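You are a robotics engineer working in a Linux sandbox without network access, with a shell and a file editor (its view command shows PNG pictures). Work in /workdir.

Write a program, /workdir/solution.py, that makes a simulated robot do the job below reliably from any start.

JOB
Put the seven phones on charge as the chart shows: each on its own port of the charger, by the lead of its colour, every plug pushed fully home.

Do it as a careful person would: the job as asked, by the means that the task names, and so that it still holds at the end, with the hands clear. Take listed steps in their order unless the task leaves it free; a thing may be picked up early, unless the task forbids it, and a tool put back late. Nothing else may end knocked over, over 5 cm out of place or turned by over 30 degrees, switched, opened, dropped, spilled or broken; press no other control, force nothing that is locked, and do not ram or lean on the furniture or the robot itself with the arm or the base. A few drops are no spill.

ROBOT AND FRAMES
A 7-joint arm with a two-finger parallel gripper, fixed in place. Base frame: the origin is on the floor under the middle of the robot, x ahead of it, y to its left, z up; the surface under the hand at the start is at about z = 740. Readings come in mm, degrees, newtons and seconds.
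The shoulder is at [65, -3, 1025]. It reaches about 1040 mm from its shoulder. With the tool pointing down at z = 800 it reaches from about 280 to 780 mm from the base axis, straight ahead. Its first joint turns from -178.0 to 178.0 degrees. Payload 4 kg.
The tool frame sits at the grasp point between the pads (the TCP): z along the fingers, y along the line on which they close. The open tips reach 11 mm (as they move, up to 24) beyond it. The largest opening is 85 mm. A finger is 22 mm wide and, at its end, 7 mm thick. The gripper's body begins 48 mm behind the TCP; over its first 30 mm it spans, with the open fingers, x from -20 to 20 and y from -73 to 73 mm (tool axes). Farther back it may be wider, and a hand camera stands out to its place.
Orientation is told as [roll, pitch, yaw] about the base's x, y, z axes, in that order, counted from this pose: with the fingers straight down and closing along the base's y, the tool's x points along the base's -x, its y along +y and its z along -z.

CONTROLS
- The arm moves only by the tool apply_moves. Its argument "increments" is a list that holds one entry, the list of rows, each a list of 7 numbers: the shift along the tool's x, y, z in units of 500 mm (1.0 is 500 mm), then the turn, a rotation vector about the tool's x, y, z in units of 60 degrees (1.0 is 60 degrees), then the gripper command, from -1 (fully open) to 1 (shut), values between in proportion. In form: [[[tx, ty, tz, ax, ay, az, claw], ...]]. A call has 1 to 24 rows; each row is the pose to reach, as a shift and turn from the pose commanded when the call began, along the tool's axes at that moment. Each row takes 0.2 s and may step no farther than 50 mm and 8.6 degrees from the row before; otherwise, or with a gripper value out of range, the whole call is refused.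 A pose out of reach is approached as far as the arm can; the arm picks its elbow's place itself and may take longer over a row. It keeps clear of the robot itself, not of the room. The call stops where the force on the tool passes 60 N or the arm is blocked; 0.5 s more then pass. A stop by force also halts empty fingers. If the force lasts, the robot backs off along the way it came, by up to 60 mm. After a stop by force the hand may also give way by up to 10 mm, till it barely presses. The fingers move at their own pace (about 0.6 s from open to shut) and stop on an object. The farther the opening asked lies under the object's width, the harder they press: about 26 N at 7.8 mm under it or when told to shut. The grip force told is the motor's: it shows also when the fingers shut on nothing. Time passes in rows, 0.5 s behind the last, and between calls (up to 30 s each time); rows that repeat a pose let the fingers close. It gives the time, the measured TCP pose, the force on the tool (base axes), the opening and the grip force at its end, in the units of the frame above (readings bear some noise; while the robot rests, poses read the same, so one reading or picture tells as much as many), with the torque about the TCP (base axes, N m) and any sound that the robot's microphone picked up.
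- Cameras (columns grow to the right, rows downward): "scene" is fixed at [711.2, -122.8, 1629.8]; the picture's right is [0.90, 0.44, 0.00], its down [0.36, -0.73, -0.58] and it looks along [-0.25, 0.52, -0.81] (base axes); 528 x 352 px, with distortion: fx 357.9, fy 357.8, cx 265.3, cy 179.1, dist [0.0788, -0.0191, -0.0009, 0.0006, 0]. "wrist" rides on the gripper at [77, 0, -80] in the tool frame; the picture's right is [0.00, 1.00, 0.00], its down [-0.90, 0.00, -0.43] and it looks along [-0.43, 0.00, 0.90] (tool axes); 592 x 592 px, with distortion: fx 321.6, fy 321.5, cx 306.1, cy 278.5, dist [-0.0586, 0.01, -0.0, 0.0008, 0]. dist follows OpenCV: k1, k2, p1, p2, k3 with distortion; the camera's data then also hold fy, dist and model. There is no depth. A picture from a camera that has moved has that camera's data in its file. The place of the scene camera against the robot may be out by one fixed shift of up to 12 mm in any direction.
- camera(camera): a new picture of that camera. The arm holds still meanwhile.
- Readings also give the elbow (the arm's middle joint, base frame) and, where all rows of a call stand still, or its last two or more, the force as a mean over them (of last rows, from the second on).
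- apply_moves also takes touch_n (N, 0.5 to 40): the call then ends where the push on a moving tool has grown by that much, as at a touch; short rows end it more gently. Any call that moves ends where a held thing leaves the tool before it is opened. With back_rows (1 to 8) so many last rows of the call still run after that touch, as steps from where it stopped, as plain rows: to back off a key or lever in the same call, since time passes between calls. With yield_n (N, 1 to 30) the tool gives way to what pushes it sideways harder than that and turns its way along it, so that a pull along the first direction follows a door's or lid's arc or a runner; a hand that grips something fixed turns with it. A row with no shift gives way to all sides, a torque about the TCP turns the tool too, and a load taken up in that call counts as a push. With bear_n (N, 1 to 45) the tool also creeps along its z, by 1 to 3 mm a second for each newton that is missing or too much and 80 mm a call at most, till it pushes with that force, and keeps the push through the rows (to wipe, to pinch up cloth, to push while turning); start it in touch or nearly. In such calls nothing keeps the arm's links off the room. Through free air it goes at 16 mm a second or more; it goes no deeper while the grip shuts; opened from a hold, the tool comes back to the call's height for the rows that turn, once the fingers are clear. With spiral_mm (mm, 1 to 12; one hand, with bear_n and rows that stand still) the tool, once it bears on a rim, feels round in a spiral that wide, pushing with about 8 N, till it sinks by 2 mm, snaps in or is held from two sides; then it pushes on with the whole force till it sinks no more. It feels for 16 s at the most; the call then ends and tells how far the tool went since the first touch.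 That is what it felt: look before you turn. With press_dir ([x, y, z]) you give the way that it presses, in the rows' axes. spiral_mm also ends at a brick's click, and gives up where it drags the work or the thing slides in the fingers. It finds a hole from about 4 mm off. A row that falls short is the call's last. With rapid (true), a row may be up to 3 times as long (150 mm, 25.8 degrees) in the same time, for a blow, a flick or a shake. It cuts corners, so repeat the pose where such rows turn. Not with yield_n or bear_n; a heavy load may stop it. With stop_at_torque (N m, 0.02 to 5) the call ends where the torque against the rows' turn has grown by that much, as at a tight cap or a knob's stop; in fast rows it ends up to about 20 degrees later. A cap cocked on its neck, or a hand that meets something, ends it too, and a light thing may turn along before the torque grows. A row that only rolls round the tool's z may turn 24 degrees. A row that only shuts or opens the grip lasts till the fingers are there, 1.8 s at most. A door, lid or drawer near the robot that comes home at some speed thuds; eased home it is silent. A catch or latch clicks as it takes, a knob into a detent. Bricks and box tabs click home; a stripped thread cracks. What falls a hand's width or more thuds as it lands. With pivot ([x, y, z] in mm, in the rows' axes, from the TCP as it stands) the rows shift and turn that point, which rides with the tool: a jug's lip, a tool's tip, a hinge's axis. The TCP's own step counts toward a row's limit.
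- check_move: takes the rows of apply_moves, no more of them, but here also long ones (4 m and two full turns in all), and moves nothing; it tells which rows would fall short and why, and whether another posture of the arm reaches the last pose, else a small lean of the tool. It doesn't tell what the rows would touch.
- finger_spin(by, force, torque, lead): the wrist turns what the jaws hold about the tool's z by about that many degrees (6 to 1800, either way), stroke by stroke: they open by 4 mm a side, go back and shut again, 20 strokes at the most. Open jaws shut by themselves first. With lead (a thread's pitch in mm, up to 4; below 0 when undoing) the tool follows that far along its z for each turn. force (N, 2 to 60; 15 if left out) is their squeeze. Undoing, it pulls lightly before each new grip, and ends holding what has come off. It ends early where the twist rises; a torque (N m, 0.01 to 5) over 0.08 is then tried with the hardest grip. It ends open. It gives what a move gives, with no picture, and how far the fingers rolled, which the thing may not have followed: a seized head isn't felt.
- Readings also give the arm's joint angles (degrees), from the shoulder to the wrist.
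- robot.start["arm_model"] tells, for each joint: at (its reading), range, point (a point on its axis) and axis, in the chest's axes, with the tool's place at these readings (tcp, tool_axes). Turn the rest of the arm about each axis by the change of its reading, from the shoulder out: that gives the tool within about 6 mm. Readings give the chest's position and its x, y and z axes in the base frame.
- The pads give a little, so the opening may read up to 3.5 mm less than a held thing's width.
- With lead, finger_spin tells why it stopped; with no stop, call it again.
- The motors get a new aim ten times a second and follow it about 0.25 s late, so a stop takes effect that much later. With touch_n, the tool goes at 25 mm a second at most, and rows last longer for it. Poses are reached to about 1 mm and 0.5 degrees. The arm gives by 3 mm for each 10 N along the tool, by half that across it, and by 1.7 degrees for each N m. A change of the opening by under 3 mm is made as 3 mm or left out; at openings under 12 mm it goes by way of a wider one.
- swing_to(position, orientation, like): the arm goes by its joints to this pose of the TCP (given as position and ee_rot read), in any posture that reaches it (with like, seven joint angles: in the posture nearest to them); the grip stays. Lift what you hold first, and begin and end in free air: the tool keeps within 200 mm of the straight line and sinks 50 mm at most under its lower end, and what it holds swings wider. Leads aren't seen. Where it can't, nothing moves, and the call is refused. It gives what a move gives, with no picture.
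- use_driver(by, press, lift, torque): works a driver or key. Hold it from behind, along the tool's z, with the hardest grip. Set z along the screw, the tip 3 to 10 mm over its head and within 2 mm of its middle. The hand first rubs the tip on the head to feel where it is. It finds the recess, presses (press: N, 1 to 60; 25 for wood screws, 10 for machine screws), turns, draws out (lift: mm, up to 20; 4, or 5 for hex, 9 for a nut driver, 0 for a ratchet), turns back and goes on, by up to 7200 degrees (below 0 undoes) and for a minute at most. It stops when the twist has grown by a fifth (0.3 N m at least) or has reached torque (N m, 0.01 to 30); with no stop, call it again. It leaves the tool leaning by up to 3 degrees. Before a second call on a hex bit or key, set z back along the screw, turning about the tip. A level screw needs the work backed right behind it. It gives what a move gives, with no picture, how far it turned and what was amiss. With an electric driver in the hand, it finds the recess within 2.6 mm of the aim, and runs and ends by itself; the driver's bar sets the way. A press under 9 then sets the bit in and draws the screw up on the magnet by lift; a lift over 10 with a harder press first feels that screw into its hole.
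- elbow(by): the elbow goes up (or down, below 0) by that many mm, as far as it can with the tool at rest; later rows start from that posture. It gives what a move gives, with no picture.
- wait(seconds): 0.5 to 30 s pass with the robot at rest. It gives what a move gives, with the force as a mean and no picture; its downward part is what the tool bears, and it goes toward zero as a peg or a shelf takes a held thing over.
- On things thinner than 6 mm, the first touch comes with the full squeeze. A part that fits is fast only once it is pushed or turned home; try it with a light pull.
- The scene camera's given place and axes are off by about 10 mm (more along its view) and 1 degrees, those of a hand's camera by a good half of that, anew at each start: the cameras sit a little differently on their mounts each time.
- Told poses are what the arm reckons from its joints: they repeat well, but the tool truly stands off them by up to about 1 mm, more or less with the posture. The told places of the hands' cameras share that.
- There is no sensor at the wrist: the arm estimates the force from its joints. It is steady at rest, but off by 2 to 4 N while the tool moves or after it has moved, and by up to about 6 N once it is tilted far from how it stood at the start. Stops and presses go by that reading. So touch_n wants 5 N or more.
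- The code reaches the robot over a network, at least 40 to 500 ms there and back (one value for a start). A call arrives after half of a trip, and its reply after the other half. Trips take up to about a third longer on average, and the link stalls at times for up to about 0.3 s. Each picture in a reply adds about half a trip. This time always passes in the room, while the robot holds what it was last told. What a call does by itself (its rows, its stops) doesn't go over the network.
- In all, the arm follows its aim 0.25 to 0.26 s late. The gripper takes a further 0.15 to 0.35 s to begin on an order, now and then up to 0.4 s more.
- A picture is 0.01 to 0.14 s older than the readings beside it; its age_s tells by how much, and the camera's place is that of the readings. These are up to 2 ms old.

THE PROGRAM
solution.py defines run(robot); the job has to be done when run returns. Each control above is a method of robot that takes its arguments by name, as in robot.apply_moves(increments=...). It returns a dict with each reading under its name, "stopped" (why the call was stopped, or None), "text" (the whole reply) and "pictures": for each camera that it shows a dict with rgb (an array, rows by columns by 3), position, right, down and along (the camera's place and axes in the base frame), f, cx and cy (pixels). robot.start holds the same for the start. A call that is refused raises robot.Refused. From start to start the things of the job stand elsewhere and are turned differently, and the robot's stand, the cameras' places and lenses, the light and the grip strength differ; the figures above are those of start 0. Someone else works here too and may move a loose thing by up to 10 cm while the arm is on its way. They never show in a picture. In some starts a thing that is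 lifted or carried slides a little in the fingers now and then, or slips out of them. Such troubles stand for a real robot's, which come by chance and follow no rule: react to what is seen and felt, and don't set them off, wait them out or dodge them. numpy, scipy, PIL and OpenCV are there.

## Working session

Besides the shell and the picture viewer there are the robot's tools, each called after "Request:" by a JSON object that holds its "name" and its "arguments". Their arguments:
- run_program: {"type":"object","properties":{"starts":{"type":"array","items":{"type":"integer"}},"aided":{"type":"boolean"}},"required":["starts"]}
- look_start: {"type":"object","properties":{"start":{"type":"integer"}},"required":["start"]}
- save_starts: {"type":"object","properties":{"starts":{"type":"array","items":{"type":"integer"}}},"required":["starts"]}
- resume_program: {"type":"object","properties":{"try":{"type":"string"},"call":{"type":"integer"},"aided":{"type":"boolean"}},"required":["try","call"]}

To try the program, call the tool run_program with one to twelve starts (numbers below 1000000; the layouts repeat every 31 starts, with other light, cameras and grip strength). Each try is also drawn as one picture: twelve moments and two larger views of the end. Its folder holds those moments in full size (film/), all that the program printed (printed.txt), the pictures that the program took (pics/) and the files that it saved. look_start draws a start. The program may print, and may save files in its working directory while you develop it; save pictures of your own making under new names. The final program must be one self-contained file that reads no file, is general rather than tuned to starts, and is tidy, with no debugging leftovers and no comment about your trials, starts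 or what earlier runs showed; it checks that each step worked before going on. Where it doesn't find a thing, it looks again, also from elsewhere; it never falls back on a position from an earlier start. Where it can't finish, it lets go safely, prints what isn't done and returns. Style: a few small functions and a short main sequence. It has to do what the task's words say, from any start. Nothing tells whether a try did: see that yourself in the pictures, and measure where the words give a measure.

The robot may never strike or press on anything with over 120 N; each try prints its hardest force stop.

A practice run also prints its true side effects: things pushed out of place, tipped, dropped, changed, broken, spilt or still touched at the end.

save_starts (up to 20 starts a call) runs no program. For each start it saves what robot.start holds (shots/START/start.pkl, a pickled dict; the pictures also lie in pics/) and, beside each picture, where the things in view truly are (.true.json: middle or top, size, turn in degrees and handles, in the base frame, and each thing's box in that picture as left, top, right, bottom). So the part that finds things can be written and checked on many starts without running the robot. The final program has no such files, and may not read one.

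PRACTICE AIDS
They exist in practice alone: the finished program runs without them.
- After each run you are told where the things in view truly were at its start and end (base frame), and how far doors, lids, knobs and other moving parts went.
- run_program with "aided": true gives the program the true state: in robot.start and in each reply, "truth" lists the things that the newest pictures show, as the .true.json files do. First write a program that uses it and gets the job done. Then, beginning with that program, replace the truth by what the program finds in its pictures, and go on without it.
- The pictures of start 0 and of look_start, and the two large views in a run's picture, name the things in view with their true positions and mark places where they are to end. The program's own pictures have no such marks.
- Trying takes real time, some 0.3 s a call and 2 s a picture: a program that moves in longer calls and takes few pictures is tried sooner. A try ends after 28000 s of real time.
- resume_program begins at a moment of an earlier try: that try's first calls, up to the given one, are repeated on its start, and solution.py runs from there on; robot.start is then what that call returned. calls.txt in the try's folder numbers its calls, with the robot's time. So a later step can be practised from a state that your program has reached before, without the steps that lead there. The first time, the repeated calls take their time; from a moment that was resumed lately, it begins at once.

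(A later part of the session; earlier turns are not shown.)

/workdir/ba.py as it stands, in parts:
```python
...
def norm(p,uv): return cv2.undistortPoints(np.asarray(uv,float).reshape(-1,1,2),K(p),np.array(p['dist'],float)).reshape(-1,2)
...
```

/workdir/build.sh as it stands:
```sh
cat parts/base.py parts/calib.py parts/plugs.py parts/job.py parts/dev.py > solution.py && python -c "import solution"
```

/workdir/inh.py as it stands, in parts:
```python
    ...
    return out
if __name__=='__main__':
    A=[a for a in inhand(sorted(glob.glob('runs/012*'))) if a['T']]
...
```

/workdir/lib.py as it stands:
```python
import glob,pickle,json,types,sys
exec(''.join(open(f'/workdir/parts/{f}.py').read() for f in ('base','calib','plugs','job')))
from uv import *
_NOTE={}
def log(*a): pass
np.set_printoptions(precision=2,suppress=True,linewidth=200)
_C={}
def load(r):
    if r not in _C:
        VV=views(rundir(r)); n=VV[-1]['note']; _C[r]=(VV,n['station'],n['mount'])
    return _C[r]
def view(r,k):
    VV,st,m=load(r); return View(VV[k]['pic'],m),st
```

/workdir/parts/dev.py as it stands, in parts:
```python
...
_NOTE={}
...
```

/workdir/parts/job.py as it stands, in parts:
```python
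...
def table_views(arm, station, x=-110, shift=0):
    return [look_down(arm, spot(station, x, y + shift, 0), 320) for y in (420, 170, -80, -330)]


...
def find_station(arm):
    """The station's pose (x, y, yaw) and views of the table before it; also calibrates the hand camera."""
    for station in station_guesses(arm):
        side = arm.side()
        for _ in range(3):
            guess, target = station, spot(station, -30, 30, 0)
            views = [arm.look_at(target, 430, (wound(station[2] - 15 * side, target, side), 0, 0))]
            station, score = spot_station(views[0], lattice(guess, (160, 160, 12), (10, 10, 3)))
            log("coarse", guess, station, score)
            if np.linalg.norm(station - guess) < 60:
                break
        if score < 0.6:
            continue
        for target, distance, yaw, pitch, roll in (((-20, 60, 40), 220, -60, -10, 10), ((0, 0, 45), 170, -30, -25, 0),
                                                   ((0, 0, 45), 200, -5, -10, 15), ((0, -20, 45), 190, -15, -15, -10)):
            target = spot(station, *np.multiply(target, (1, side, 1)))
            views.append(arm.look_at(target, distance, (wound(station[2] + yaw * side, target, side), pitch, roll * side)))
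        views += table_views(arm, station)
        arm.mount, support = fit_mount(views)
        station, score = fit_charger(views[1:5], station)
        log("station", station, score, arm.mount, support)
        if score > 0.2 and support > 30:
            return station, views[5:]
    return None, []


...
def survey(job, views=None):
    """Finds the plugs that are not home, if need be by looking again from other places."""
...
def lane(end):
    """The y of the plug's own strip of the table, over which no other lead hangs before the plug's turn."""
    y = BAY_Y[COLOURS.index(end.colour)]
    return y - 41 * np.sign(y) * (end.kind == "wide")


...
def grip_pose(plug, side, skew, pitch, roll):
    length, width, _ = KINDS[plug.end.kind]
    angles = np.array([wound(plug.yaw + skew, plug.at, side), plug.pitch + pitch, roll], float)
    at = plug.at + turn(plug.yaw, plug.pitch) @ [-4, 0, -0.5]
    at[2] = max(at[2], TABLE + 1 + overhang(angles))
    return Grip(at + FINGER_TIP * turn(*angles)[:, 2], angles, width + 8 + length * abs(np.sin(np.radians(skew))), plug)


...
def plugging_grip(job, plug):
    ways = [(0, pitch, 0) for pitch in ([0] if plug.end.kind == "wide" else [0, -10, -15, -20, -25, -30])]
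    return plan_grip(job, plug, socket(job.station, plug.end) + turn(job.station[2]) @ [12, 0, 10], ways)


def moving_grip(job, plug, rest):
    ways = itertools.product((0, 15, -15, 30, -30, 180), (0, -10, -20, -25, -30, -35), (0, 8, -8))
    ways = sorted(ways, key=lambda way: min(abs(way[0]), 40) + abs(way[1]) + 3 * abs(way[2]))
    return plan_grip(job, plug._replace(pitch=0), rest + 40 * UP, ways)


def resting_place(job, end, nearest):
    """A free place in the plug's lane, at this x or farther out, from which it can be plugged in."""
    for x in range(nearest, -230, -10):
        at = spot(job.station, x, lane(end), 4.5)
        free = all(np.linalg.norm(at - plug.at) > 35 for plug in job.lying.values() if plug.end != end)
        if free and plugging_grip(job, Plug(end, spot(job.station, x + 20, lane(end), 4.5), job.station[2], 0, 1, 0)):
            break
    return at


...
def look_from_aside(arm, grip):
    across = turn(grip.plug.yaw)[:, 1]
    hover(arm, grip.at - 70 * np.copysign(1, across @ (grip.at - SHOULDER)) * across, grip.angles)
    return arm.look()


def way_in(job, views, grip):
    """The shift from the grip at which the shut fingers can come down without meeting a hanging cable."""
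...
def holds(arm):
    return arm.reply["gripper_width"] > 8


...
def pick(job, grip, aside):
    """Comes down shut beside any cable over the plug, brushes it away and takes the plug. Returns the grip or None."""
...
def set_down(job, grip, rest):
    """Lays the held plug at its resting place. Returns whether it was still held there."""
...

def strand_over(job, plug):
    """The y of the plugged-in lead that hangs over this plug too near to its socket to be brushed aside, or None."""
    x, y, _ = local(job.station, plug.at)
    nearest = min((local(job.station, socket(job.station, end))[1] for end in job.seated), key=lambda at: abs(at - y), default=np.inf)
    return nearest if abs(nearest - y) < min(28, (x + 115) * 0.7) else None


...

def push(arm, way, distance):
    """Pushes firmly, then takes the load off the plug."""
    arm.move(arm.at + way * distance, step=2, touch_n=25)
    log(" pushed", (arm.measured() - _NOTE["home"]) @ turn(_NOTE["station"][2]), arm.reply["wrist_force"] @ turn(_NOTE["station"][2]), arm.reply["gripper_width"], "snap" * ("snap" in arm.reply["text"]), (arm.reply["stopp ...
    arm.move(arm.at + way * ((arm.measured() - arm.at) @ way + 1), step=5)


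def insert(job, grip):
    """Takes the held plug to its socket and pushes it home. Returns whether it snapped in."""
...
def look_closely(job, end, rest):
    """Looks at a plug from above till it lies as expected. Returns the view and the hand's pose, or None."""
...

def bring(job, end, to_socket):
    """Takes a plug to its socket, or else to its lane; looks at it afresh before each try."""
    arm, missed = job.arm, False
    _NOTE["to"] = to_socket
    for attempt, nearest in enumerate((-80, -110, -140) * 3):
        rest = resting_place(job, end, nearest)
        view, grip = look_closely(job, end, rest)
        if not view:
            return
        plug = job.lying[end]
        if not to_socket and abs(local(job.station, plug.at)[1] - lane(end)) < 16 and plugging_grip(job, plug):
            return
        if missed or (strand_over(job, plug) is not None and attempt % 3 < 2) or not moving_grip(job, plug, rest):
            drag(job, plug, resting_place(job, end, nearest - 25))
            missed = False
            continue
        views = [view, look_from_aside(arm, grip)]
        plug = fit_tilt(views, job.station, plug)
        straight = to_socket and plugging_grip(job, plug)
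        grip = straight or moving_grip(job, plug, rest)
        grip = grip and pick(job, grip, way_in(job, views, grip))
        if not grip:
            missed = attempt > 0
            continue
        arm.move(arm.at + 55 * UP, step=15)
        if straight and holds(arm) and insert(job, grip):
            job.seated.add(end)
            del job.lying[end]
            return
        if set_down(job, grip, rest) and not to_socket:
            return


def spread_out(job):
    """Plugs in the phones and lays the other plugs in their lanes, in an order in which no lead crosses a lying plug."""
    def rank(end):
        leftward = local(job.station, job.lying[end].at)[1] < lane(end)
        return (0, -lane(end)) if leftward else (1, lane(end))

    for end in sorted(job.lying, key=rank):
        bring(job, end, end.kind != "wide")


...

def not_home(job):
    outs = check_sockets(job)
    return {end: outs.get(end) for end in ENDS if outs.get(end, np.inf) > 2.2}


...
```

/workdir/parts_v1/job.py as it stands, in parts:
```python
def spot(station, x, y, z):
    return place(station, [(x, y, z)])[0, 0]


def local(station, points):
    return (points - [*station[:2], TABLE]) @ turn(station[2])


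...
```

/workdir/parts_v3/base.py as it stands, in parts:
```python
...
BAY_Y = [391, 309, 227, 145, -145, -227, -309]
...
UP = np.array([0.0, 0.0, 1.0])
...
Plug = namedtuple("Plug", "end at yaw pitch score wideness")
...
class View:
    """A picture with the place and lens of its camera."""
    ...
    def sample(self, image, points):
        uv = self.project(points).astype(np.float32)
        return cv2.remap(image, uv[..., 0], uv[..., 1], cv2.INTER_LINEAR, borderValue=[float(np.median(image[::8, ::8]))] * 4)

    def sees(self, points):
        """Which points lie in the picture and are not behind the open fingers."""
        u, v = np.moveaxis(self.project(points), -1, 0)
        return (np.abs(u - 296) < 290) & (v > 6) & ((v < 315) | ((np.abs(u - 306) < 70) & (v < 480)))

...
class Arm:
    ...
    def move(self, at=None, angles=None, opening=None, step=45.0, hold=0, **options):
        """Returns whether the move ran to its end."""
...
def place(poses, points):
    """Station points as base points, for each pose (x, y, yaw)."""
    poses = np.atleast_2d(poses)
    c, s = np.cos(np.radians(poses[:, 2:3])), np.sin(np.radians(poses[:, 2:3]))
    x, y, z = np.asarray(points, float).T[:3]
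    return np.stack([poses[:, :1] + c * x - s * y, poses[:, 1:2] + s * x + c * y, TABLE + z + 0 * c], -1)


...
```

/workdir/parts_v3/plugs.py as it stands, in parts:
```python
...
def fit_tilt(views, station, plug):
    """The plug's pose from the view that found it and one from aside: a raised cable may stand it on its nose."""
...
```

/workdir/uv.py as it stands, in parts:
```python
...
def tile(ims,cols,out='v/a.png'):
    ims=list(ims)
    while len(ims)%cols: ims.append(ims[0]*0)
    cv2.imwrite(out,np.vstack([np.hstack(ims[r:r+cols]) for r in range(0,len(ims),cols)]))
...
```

View /workdir/v/a.png

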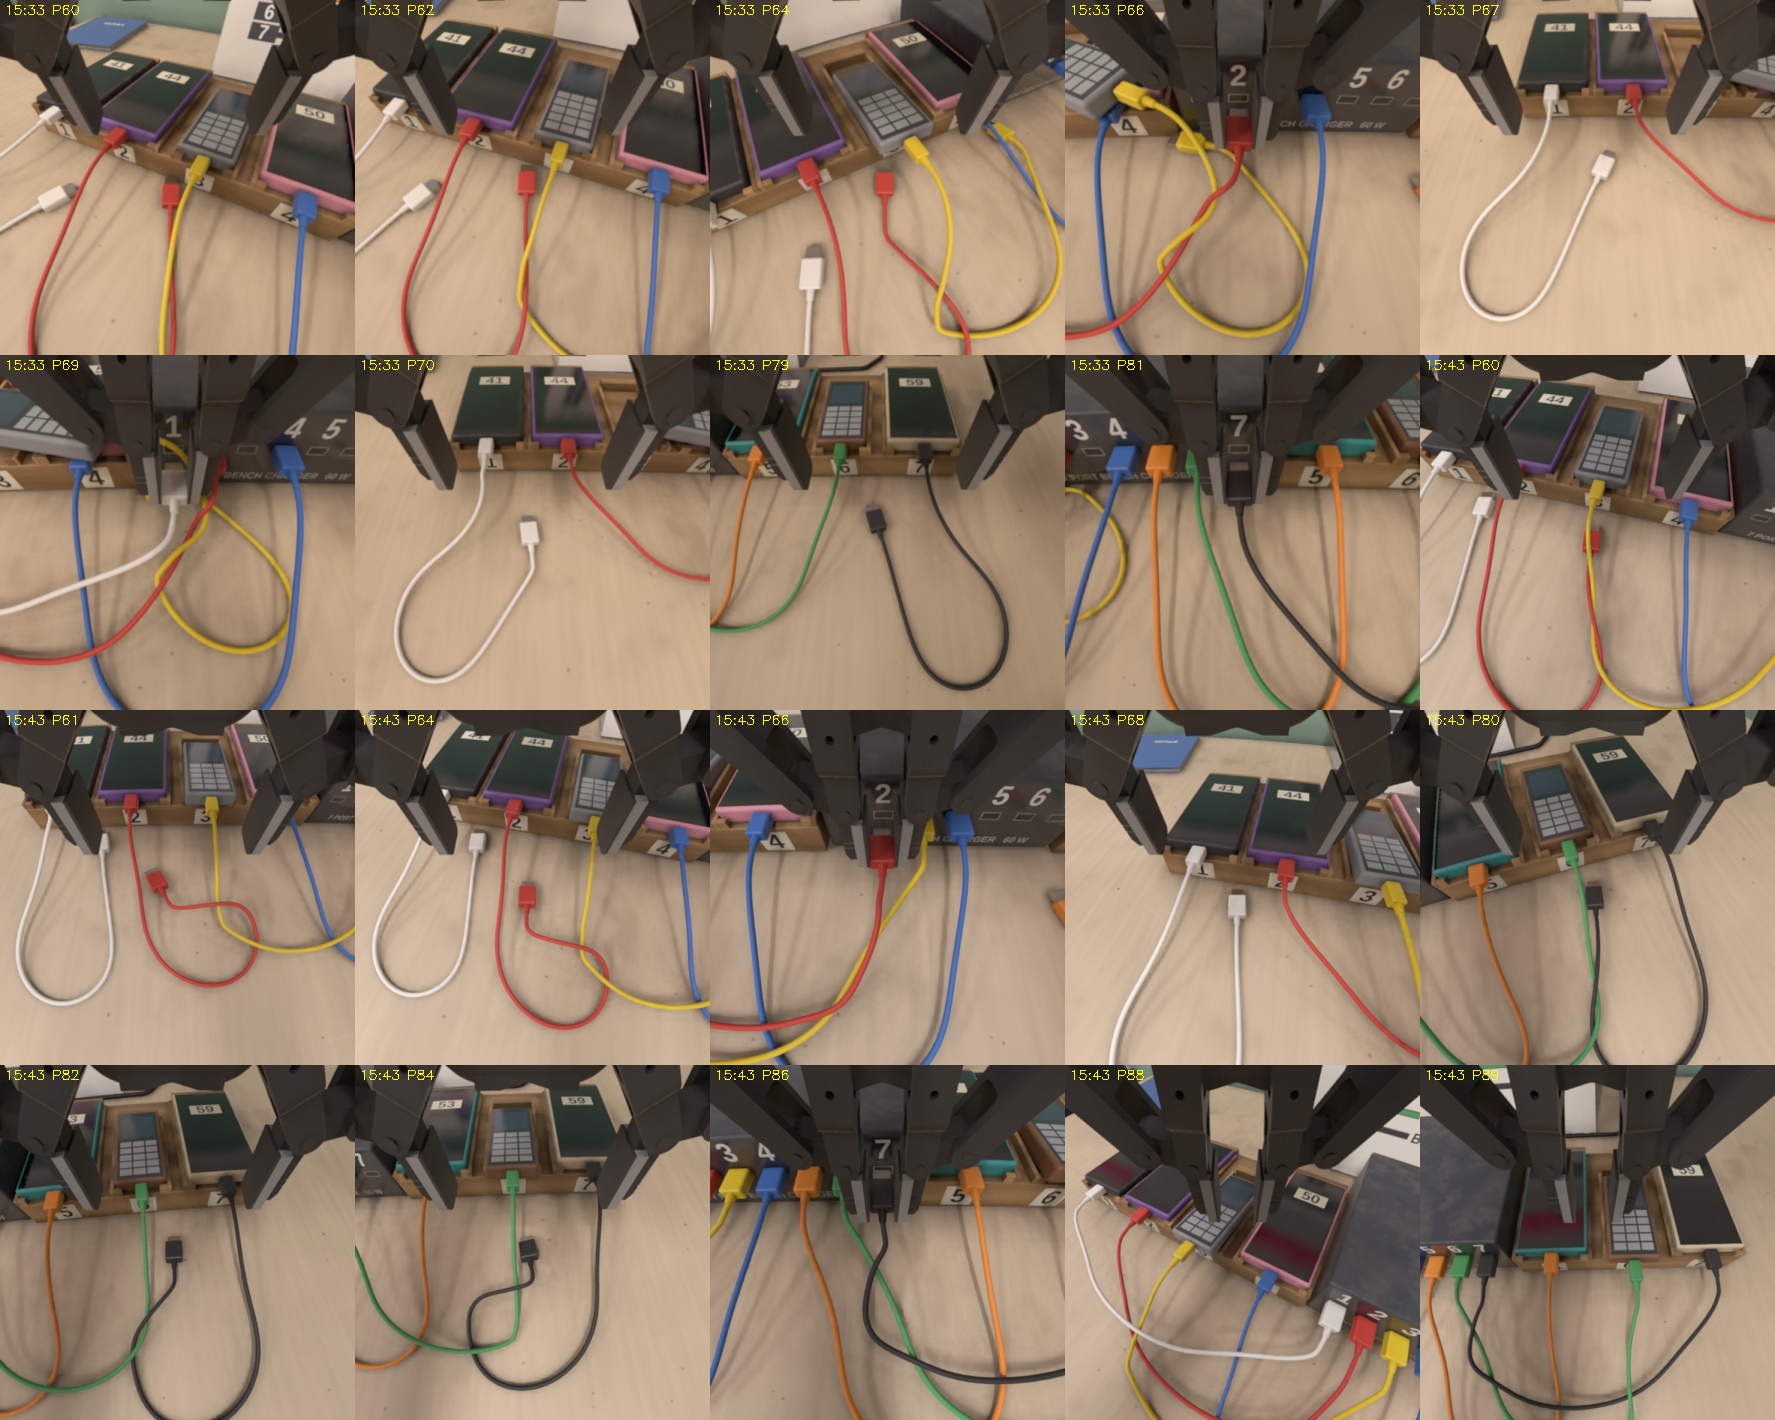

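```bash
cd /workdir && F='P[0-9]* {[^}]*}$'; echo 14; python ls.py 15:14 | grep -v "$F" | cut -c1-200 | sed -n 2,32p; echo 44;  python ls.py 15:44 330 900| grep -v "$F" | cut -c1-230 | head -18
```

```text
14
18 red small plug [-17 -10 0] P9 {re s -71,286,-16 1.27;w -85,244,-16 1.26} P10 w13.7 P11 P-0.3*
39 red wide park [-16 0 0] P12 {re w -82,242,-6 1.26} P13 w16.3 SET
55 yellow round plug [8 0 0] P14 {ye r -112,186,8 1.2;w -81,144,9 1.18} P15 w10.8 P16 P1.8*
76 yellow wide park [9 0 0] P17 {ye w -63,137,-22 1.2} P18 way(0,0 0.058>0.058) w16.8 SET
94 blue small plug [-9 0 0] P19 {bl s -96,84,-22 1.24;w -109,54,-12 1.24} P20 way(0,0 0.042>0.042) w13.7 P21 P-0.0*
116 blue wide park [-12 0 0] P22 {bl w -100,50,-41 1.22} P23 way(0,4 0.085>0.045) w16.8 SET
135 black small plug [-342 0 0] P24 {bl s -114,-284,17 1.15;w -128,-242,17 1.01} P25 way(0,0 0.031>0.031) w13.7 P26 P2.8*
159 black wide park [-343 0 0] P27 {bl w -125,-244,26 1.04} P28 way(0,-4 0.068>0.042) w16.3 SET
176 green round plug [-346 0 0] P29 {gr w -77,-180,15 1.26;r -65,-223,12 1.2} P30 w11.3 P31 P2.3*
200 orange small plug [-368 0 0] P33 {or w -132,-23,-6 1.25;s -136,-67,-6 1.24} P34 w13.7 P35 P2.1*
224 orange wide park [-305 0 0] P37 {or w -118,-20,54 1.19} P38 w16.3 SET
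242 white small plug [38 -20 0] P40 {wh s -160,393,40 1.19;w -135,361,38 0.81} P41 w13.7 P42 P-4.2 P-4.5 P1.8*
280 blue wide plug [-0.1 0 0] P43 {bl w -65,94,-16 1.21} P44 way(0,16 0.628>0.046) w16.3 P45 P0.9*
307 yellow wide plug [-10 0 0] P47 {ye w -57,177,-10 1.18} P48 w16.3 P49 P0.9*
331 red wide plug [-16 0 0] P51 {re w -52,256,-16 1.26} P52 w16.3 P53 P1.3*
355 white wide plug [-305 0 0] P55 {wh s -77,296,50 1.08} DRAG (([-0.1, 0. , 0.]), (76.8)) w10.1 > [0.6 -1.7 4.5] 10.3
374 white wide plug [-299 0 0] P57 {wh w -77,312,58 1.13} DRAG (([-0.1, 0. , 0.]), (59.1)) w10.1 > [0.4 -0.3 1.1] 9.6
390 white wide plug [-0.1 0 0] P58 {wh } P59 P60 P61 P62 {or w -64,-95,13 1.26} {gr w -61,-171,25 1.28} {wh w -75,306,58 1.04} {bl w -67,-259,17 1.21}
400 white wide plug [-302 0 0] P63 {wh w -75,306,54 1.03} P64 tilt(6 z1.5 0.88) way(0,4 0.08>0.018) low(0:3.9) low(-38:-0.2) w16.3 P65 P-7.6*
428 orange wide plug [-347 0 0] P66 {or w -64,-96,14 1.22} P67 w16.3 P68 P-8.1 P0.9*
454 green wide plug [-335 0 0] P69 {gr w -61,-172,25 1.26} DRAG (([-360.1, 0. , 0.]), 80) w10.8 > [1.3 0.4 0.0] 10.3
466 green wide plug [-331 0 0] P71 {gr w -65,-186,30 1.24} P72 way(0,0 0.043>0.043) w16.3 P73 P2.0*
488 black wide plug [-343 0 0] P74 {bl w -66,-259,18 1.14} P75 way(0,0 0.053>0.053) w16.3 P76 P2.1* P77 P78 P79 P80 P81
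520 CHECK whs 0.96/-0.25 whw 0.52/-0.25 res 0.01/4.75 rew 1.13/-1.25 yer 0.9/-0.75 yew 1.17/-1.25 bls 1.25/-0.5 blw 1.07/-1.0 ors 1.08/-0.75 orw 1.23/-1.25 grr 1.22/-1.5 grw 1.24/-1.0 bls 1.01/-1.0 bl
554 CHECK whs 0.92/0.25 whw 0.58/-0.0 res 0.01/4.75 rew 1.14/-1.0 yer 0.9/-1.0 yew 1.16/-1.25 bls 1.23/-1.0 blw 1.05/-1.0 ors 1.08/-0.5 orw 1.23/-1.0 grr 1.21/-1.25 grw 1.22/-1.0 bls 1.01/-1.5 blw 0.7
588 CHECK whs 0.98/-0.0 whw 0.56/-0.0 res 0.01/4.75 rew 1.16/-1.0 yer 0.85/-0.5 yew 1.18/-1.0 bls 1.22/-0.25 blw 1.08/-1.0 ors 1.09/-0.75 orw 1.22/-1.0 grr 1.22/-1.75 grw 1.24/-1.0 bls 1.0/-1.5 blw 0.
622 CHECK whs 0.96/-0.25 whw 0.54/-0.0 res 0.01/4.5 rew 1.16/-1.0 yer 0.91/-0.75 yew 1.16/-1.0 bls 1.25/-0.75 blw 1.09/-1.0 ors 1.08/-1.0 orw 1.24/-1.0 grr 1.22/-1.75 grw 1.22/-1.0 bls 1.01/-1.5 blw 0
44
328 blue wide plug [-273 0 0] P57 {bl } P58 P59 P60 P61 {gr w -64,-177,15 1.25} {bl w -57,138,40 1.06;s -74,128,-155 0.85} {or w -17,-29,7 1.23} {wh w -67,359,0 1.09} {re w -22,252,0 1.25} {ye w -58,174,-26 1.24} {bl s -38,-241,24
338 blue wide plug [-275 0 0] P62 {bl w -56,137,35 0.76;w -73,132,-155 0.73} P63 way(-5,-8 0.19>0.05) w16.3 P64 P2.4*
360 yellow wide plug [19 0 0] P65 {ye w -58,174,-26 1.18} P66 w16.3 P67 P1.9*
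387 red wide plug [86 0 0] P69 {re w -38,238,39 1.17} DRAG (([45., 0., 0.]), (70.3)) DOWN[1.51, -0.16, 0.9] w10.4 > [4.1 -0.0 2.6] 10.4
399 red wide plug [-255 0 0] P71 {re w -64,271,52 1.17} P72 tilt(12 z3.0 1.09) w16.3 P73 P3.1*
426 white wide plug [45 0 0] P74 {wh w -67,359,0 1.16} P75 way(0,0 0.043>0.043) w16.3 P76 P1.8*
453 orange wide plug [52 -10 0] P77 {or w -19,-34,20 1.16} P78 tilt(13 z4.5 1.04) w16.3 SET
472 orange wide plug [10 0 0] P80 {or w -56,-120,-32 1.2} DRAG (([45., 0., 0.]), 80) w10.4 > [0.4 0.4 2.0] 10.9
484 orange wide plug [6 0 0] P82 {or w -65,-140,-37 1.1} P83 tilt(5 z2.0 0.98) way(-5,0 0.091>0.037) w16.8 P84 P1.9*
508 green wide plug [60 0 0] P85 {gr w -61,-176,14 1.24} P86 way(0,0 0.031>0.031) w16.3 P87 P2.3*
535 black wide plug [-330 0 0] P89 {bl w -45,-236,-11 1.16} DRAG (([-315., 0., 0.]), (55.8)) w16.3 > [0.2 0.7 1.] 16.3
547 black wide plug [-321 0 0] P91 {bl w -56,-248,-1 1.1} DRAG (([-315., 0., 0.]), (77.3)) w16.8 > [1. 4.0 2.5] 16.3
559 black wide plug [-343 0 0] P93 {bl w -104,-279,-23 1.13;w -123,-264,154 0.73} P94 tilt(16 z4.5 1.08) way(0,0 0.044>0.044) w16.3 P95 P2.6* P96 P97 P98 P99 P100
590 CHECK whs 0.94/-0.25 whw 1.05/-0.0 res 1.19/-0.5 rew 1.14/-1.0 yer 1.01/0.25 yew 1.19/-1.0 bls 1.18/-0.0 blw 1.07/-1.0 ors 0.89/-0.0 orw 1.26/-0.75 grr 0.56/14.0 grw 1.23/-0.75 bls 0.98/-0.75 blw 0.77/-1.0
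590 green round PRESS [-315 0 0] w14.1 P101 P102 P103 P104 P105
613 CHECK whs 0.96/-0.25 whw 0.96/-0.25 res 1.17/-0.5 rew 1.13/-1.0 yer 1.0/0.5 yew 1.18/-1.0 bls 1.19/0.25 blw 1.08/-1.0 ors 0.89/0.25 orw 1.26/-0.75 grr 0.85/14.0 grw 1.26/-0.75 bls 0.99/-0.75 blw 0.77/-1.0
613 green round PRESS [-315 0 0] low(0:2.4) low(-38:-0.2) DOWN[-0.38, -1.52, 0.3] w0.0 P106 P107 P108 P109 P110
639 CHECK whs 0.96/-0.25 whw 0.94/-0.5 res 1.19/-0.5 rew 1.15/-1.25 yer 1.0/-0.0 yew 1.18/-1.0 bls 1.19/-0.25 blw 1.1/-1.0 ors 0.95/-0.0 orw 1.24/-1.25 grr 0.0/14.0 grw 1.24/-1.0 bls 1.0/-1.0 blw 0.77/-1.25 P111 P112 P113 P114 {gr
```

```bash
cd /workdir && cat > ov.py <<'E'
from lib import *
# overhead mosaics of the table at the start: python ov.py 15:14 15:44 ...
def mosaic(r,ks=(5,6,7,8),S=1.0):
    VV,st,m=load(r)
    ys=np.arange(560,-440,-1/S); xs=np.arange(10,-320,-1/S)
    X,Y=np.meshgrid(xs,ys,indexing='ij'); P=place(st,np.c_[X.ravel(),Y.ravel(),np.full(X.size,2.)])[0].reshape(*X.shape,3)
    best=np.full(X.shape,1e9); out=np.zeros((*X.shape,3),np.uint8)
    for k in ks:
        v=View(VV[k]['pic'],m); d=np.linalg.norm(P-v.at,axis=2)+1e4*~v.sees(P)
        im=v.sample(v.rgb,P); s=d<best; out[s]=im[s]; best[s]=d[s]
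    out=(255*(out[:,:,::-1]/255.)**0.75).astype(np.uint8).copy()
    for y in BAY_Y: cv2.circle(out,(int((560-y)*S),8),4,(0,0,255),-1)
    return cv2.putText(out,r,(4,24),0,0.7,(0,255,255),2)
if __name__=='__main__':
    tile([mosaic(r,S=0.9) for r in sys.argv[1:]],2)
E
python ov.py 15:14 15:44 15:43 15:33 15:41 15:15 14:25 14:5 10:0 10:1
```

```text
Traceback (most recent call last):
  File "/workdir/ov.py", line 15, in <module>
    tile([mosaic(r,S=0.9) for r in sys.argv[1:]],2)
          ~~~~~~^^^^^^^^^
  File "/workdir/ov.py", line 4, in mosaic
    VV,st,m=load(r)
            ~~~~^^^
  File "/workdir/lib.py", line 10, in load
    VV=views(rundir(r)); n=VV[-1]['note']; _C[r]=(VV,n['station'],n['mount'])
                                                     ~^^^^^^^^^^^
KeyError: 'station'
```

View /workdir/v/a.png

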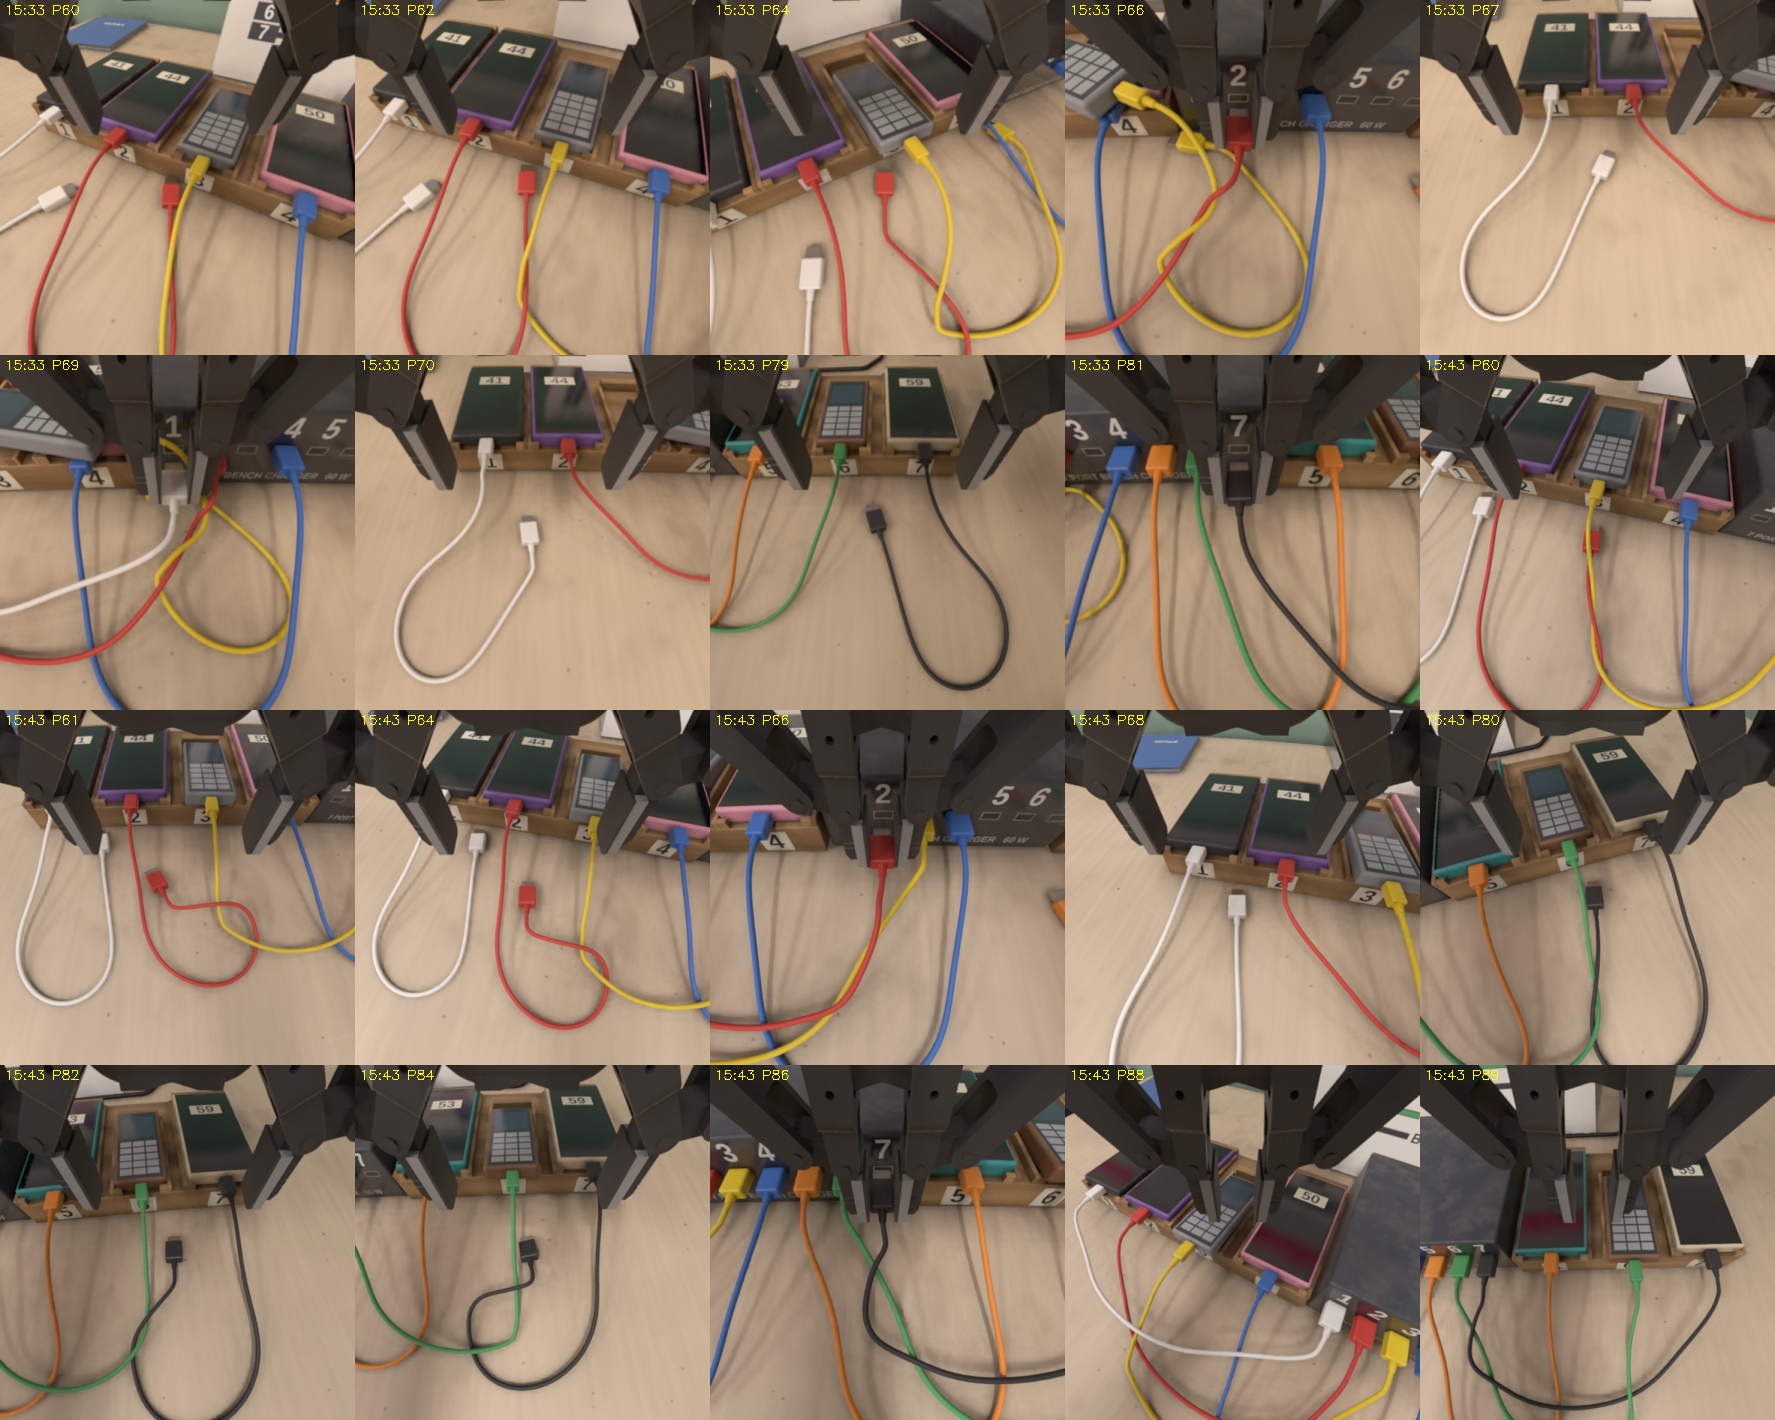

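```bash
cd /workdir && python ov.py 15:14 15:44 15:43 15:33 15:41 15:15 14:25 14:5 12:11 11:0
```

```text
Traceback (most recent call last):
  File "/workdir/ov.py", line 15, in <module>
    tile([mosaic(r,S=0.9) for r in sys.argv[1:]],2)
          ~~~~~~^^^^^^^^^
  File "/workdir/ov.py", line 4, in mosaic
    VV,st,m=load(r)
            ~~~~^^^
  File "/workdir/lib.py", line 10, in load
    VV=views(rundir(r)); n=VV[-1]['note']; _C[r]=(VV,n['station'],n['mount'])
                                                     ~^^^^^^^^^^^
KeyError: 'station'
```

View /workdir/v/a.png

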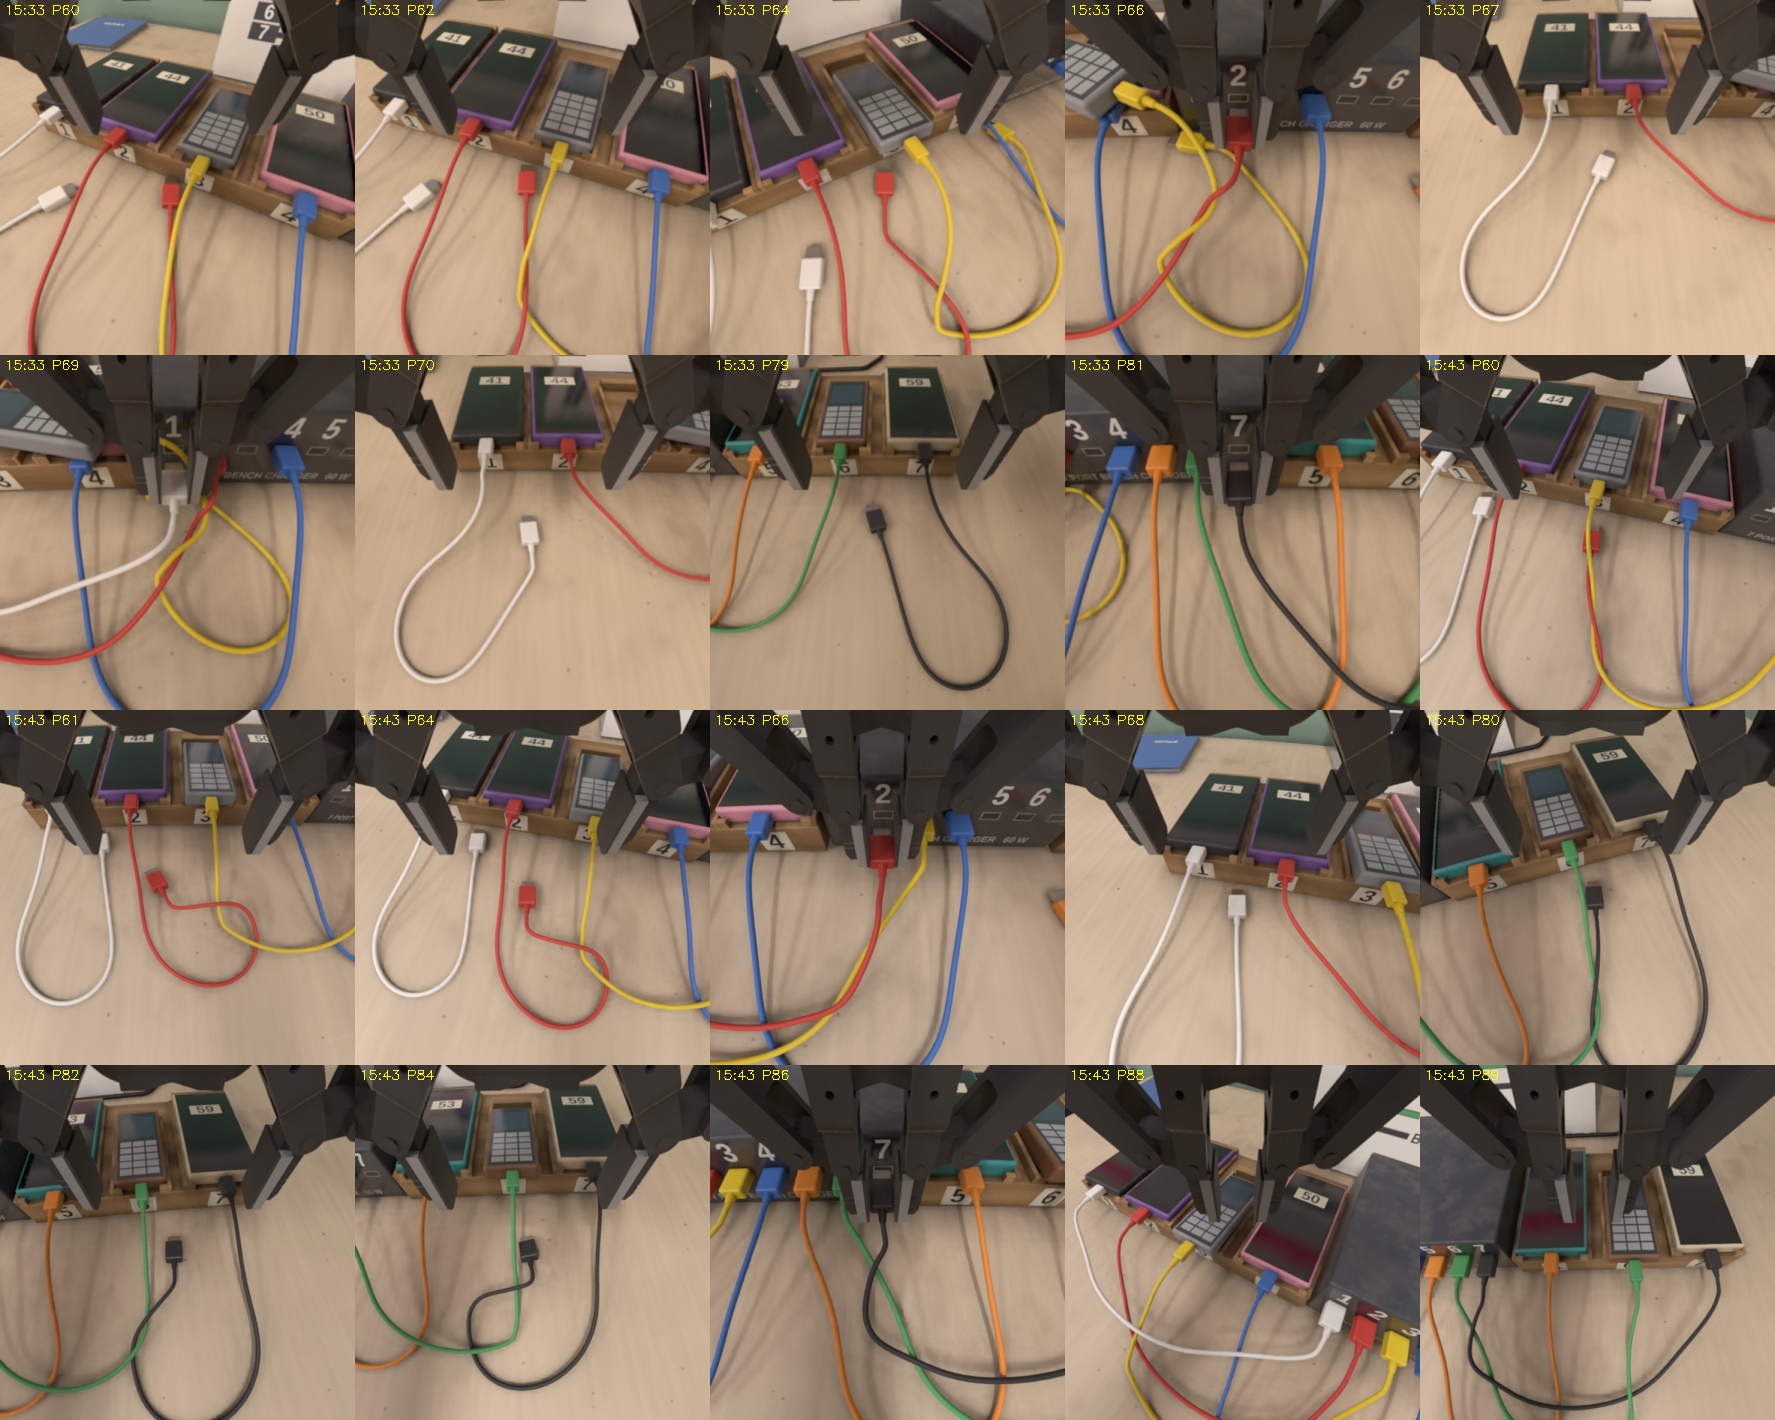

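```bash
cd /workdir && rm v/a.png; python ov.py 15:14 15:44 15:43 15:33 15:41 15:15 14:25 14:5 && ls -la v/a.png
```

```text
-rw-r--r-- 1 agent agent 2755431 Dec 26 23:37 v/a.png
```

View /workdir/v/a.png

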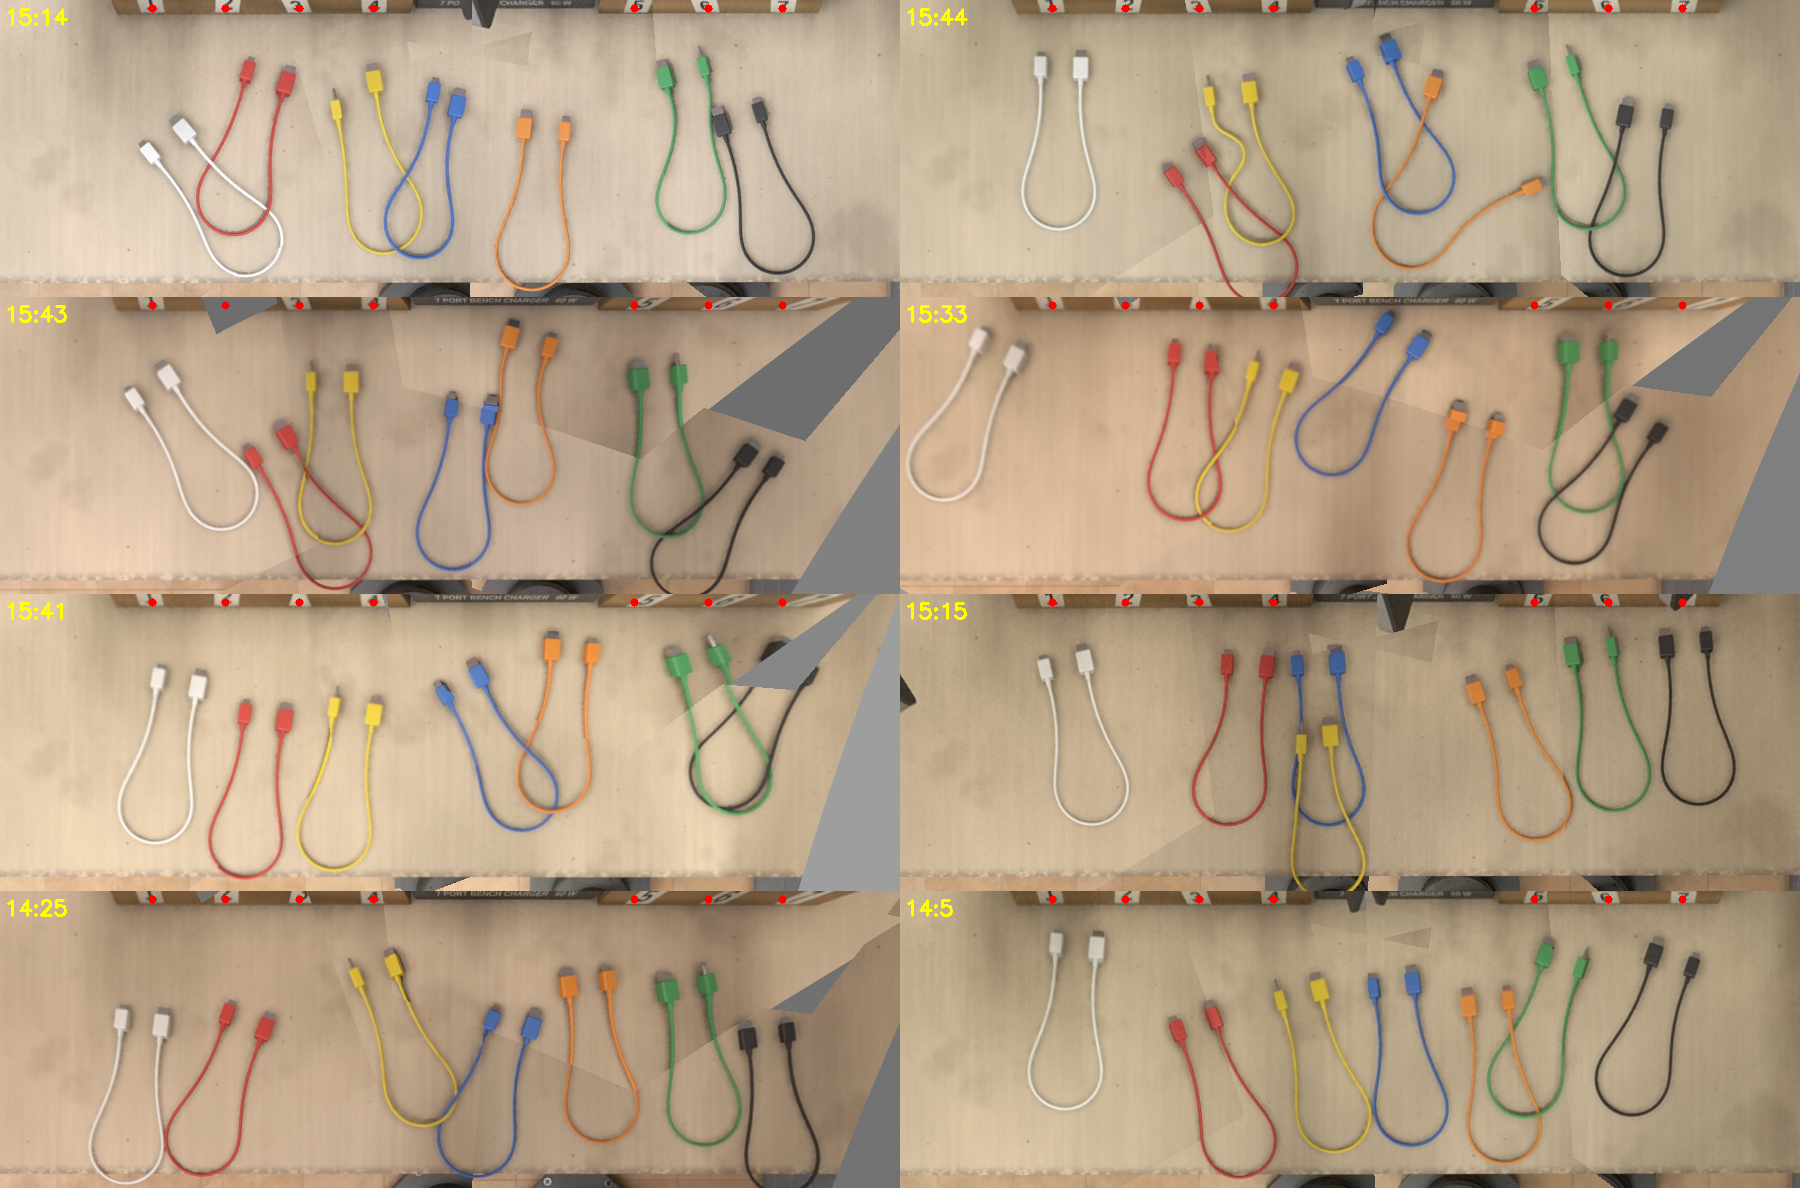

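```bash
cd /workdir && cp -r parts parts_v4 && python - <<'E'
p='parts/job.py'; s=open(p).read()
a=s.index('def strand_over'); b=s.index('def push(')
s=s[:a]+s[b:]
s=s.replace('''[-4, 0, -0.5]''','''[-4, 0, 0.3 if plug.end.kind == "wide" else -0.5]''')
a=s.index('def bring('); b=s.index('def not_home')
s=s[:a]+'''def bring(job, end, to_socket):
    """Takes a plug to its socket, or else to its lane; looks at it afresh before each try."""
    arm = job.arm
    _NOTE["to"] = to_socket
    for nearest in (-55, -75, -95) * 2:
        rest = resting_place(job, end, nearest)
        view, grip = look_closely(job, end, rest)
        if not view:
            return
        plug = job.lying[end]
        x, y, _ = local(job.station, plug.at)
        if not to_socket and abs(y - lane(end)) < 12 and (x > -80 or end.kind == "wide") and plugging_grip(job, plug):
            return
        views = [view, look_from_aside(arm, grip)]
        plug = fit_tilt(views, job.station, plug)
        straight = to_socket and plugging_grip(job, plug)
        grip = straight or moving_grip(job, plug, rest)
        grip = grip and pick(job, grip, way_in(job, views, grip))
        if not grip:
            continue
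        arm.move(arm.at + 55 * UP, step=15)
        if straight and holds(arm) and insert(job, grip):
            job.seated.add(end)
            del job.lying[end]
            return
        if set_down(job, grip, rest) and not to_socket:
            return


def spread_out(job):
    """Lays the plugs in their lanes, in an order in which no lead crosses a lying plug; the outermost go straight home."""
    def rank(end):
        leftward = local(job.station, job.lying[end].at)[1] < lane(end)
        return (0, -lane(end)) if leftward else (1, lane(end))

    for end in sorted(job.lying, key=rank):
        bring(job, end, lane(end) in (BAY_Y[0], BAY_Y[-1]))


def plug_in(job):
    """Fills the charger from the middle outward, then the loose phones from the outside inward."""
    for end in sorted((end for end in job.lying if end.kind == "wide"), key=lambda end: (lane(end) < 0, abs(lane(end)))):
        bring(job, end, True)
    survey(job)
    for end in sorted((end for end in job.lying if end.kind != "wide"), key=lambda end: (lane(end) > 0, -abs(lane(end)))):
        bring(job, end, True)


'''+s[b:]
s=s.replace('''        if free and plugging_grip(job, Plug(end, spot(job.station, x + 20,''','''        if free and plugging_grip(job, Plug(end, spot(job.station, x + 10,''')
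s=s.replace("    for _ in range(3):\n        if left:","    for _ in range(1):\n        if left:")
s=s.replace("    spread_out(job)\n","    spread_out(job)\n    table_views(arm, station)\n")
open(p,'w').write(s)
E
sh build.sh
```

```text
(no output)
```

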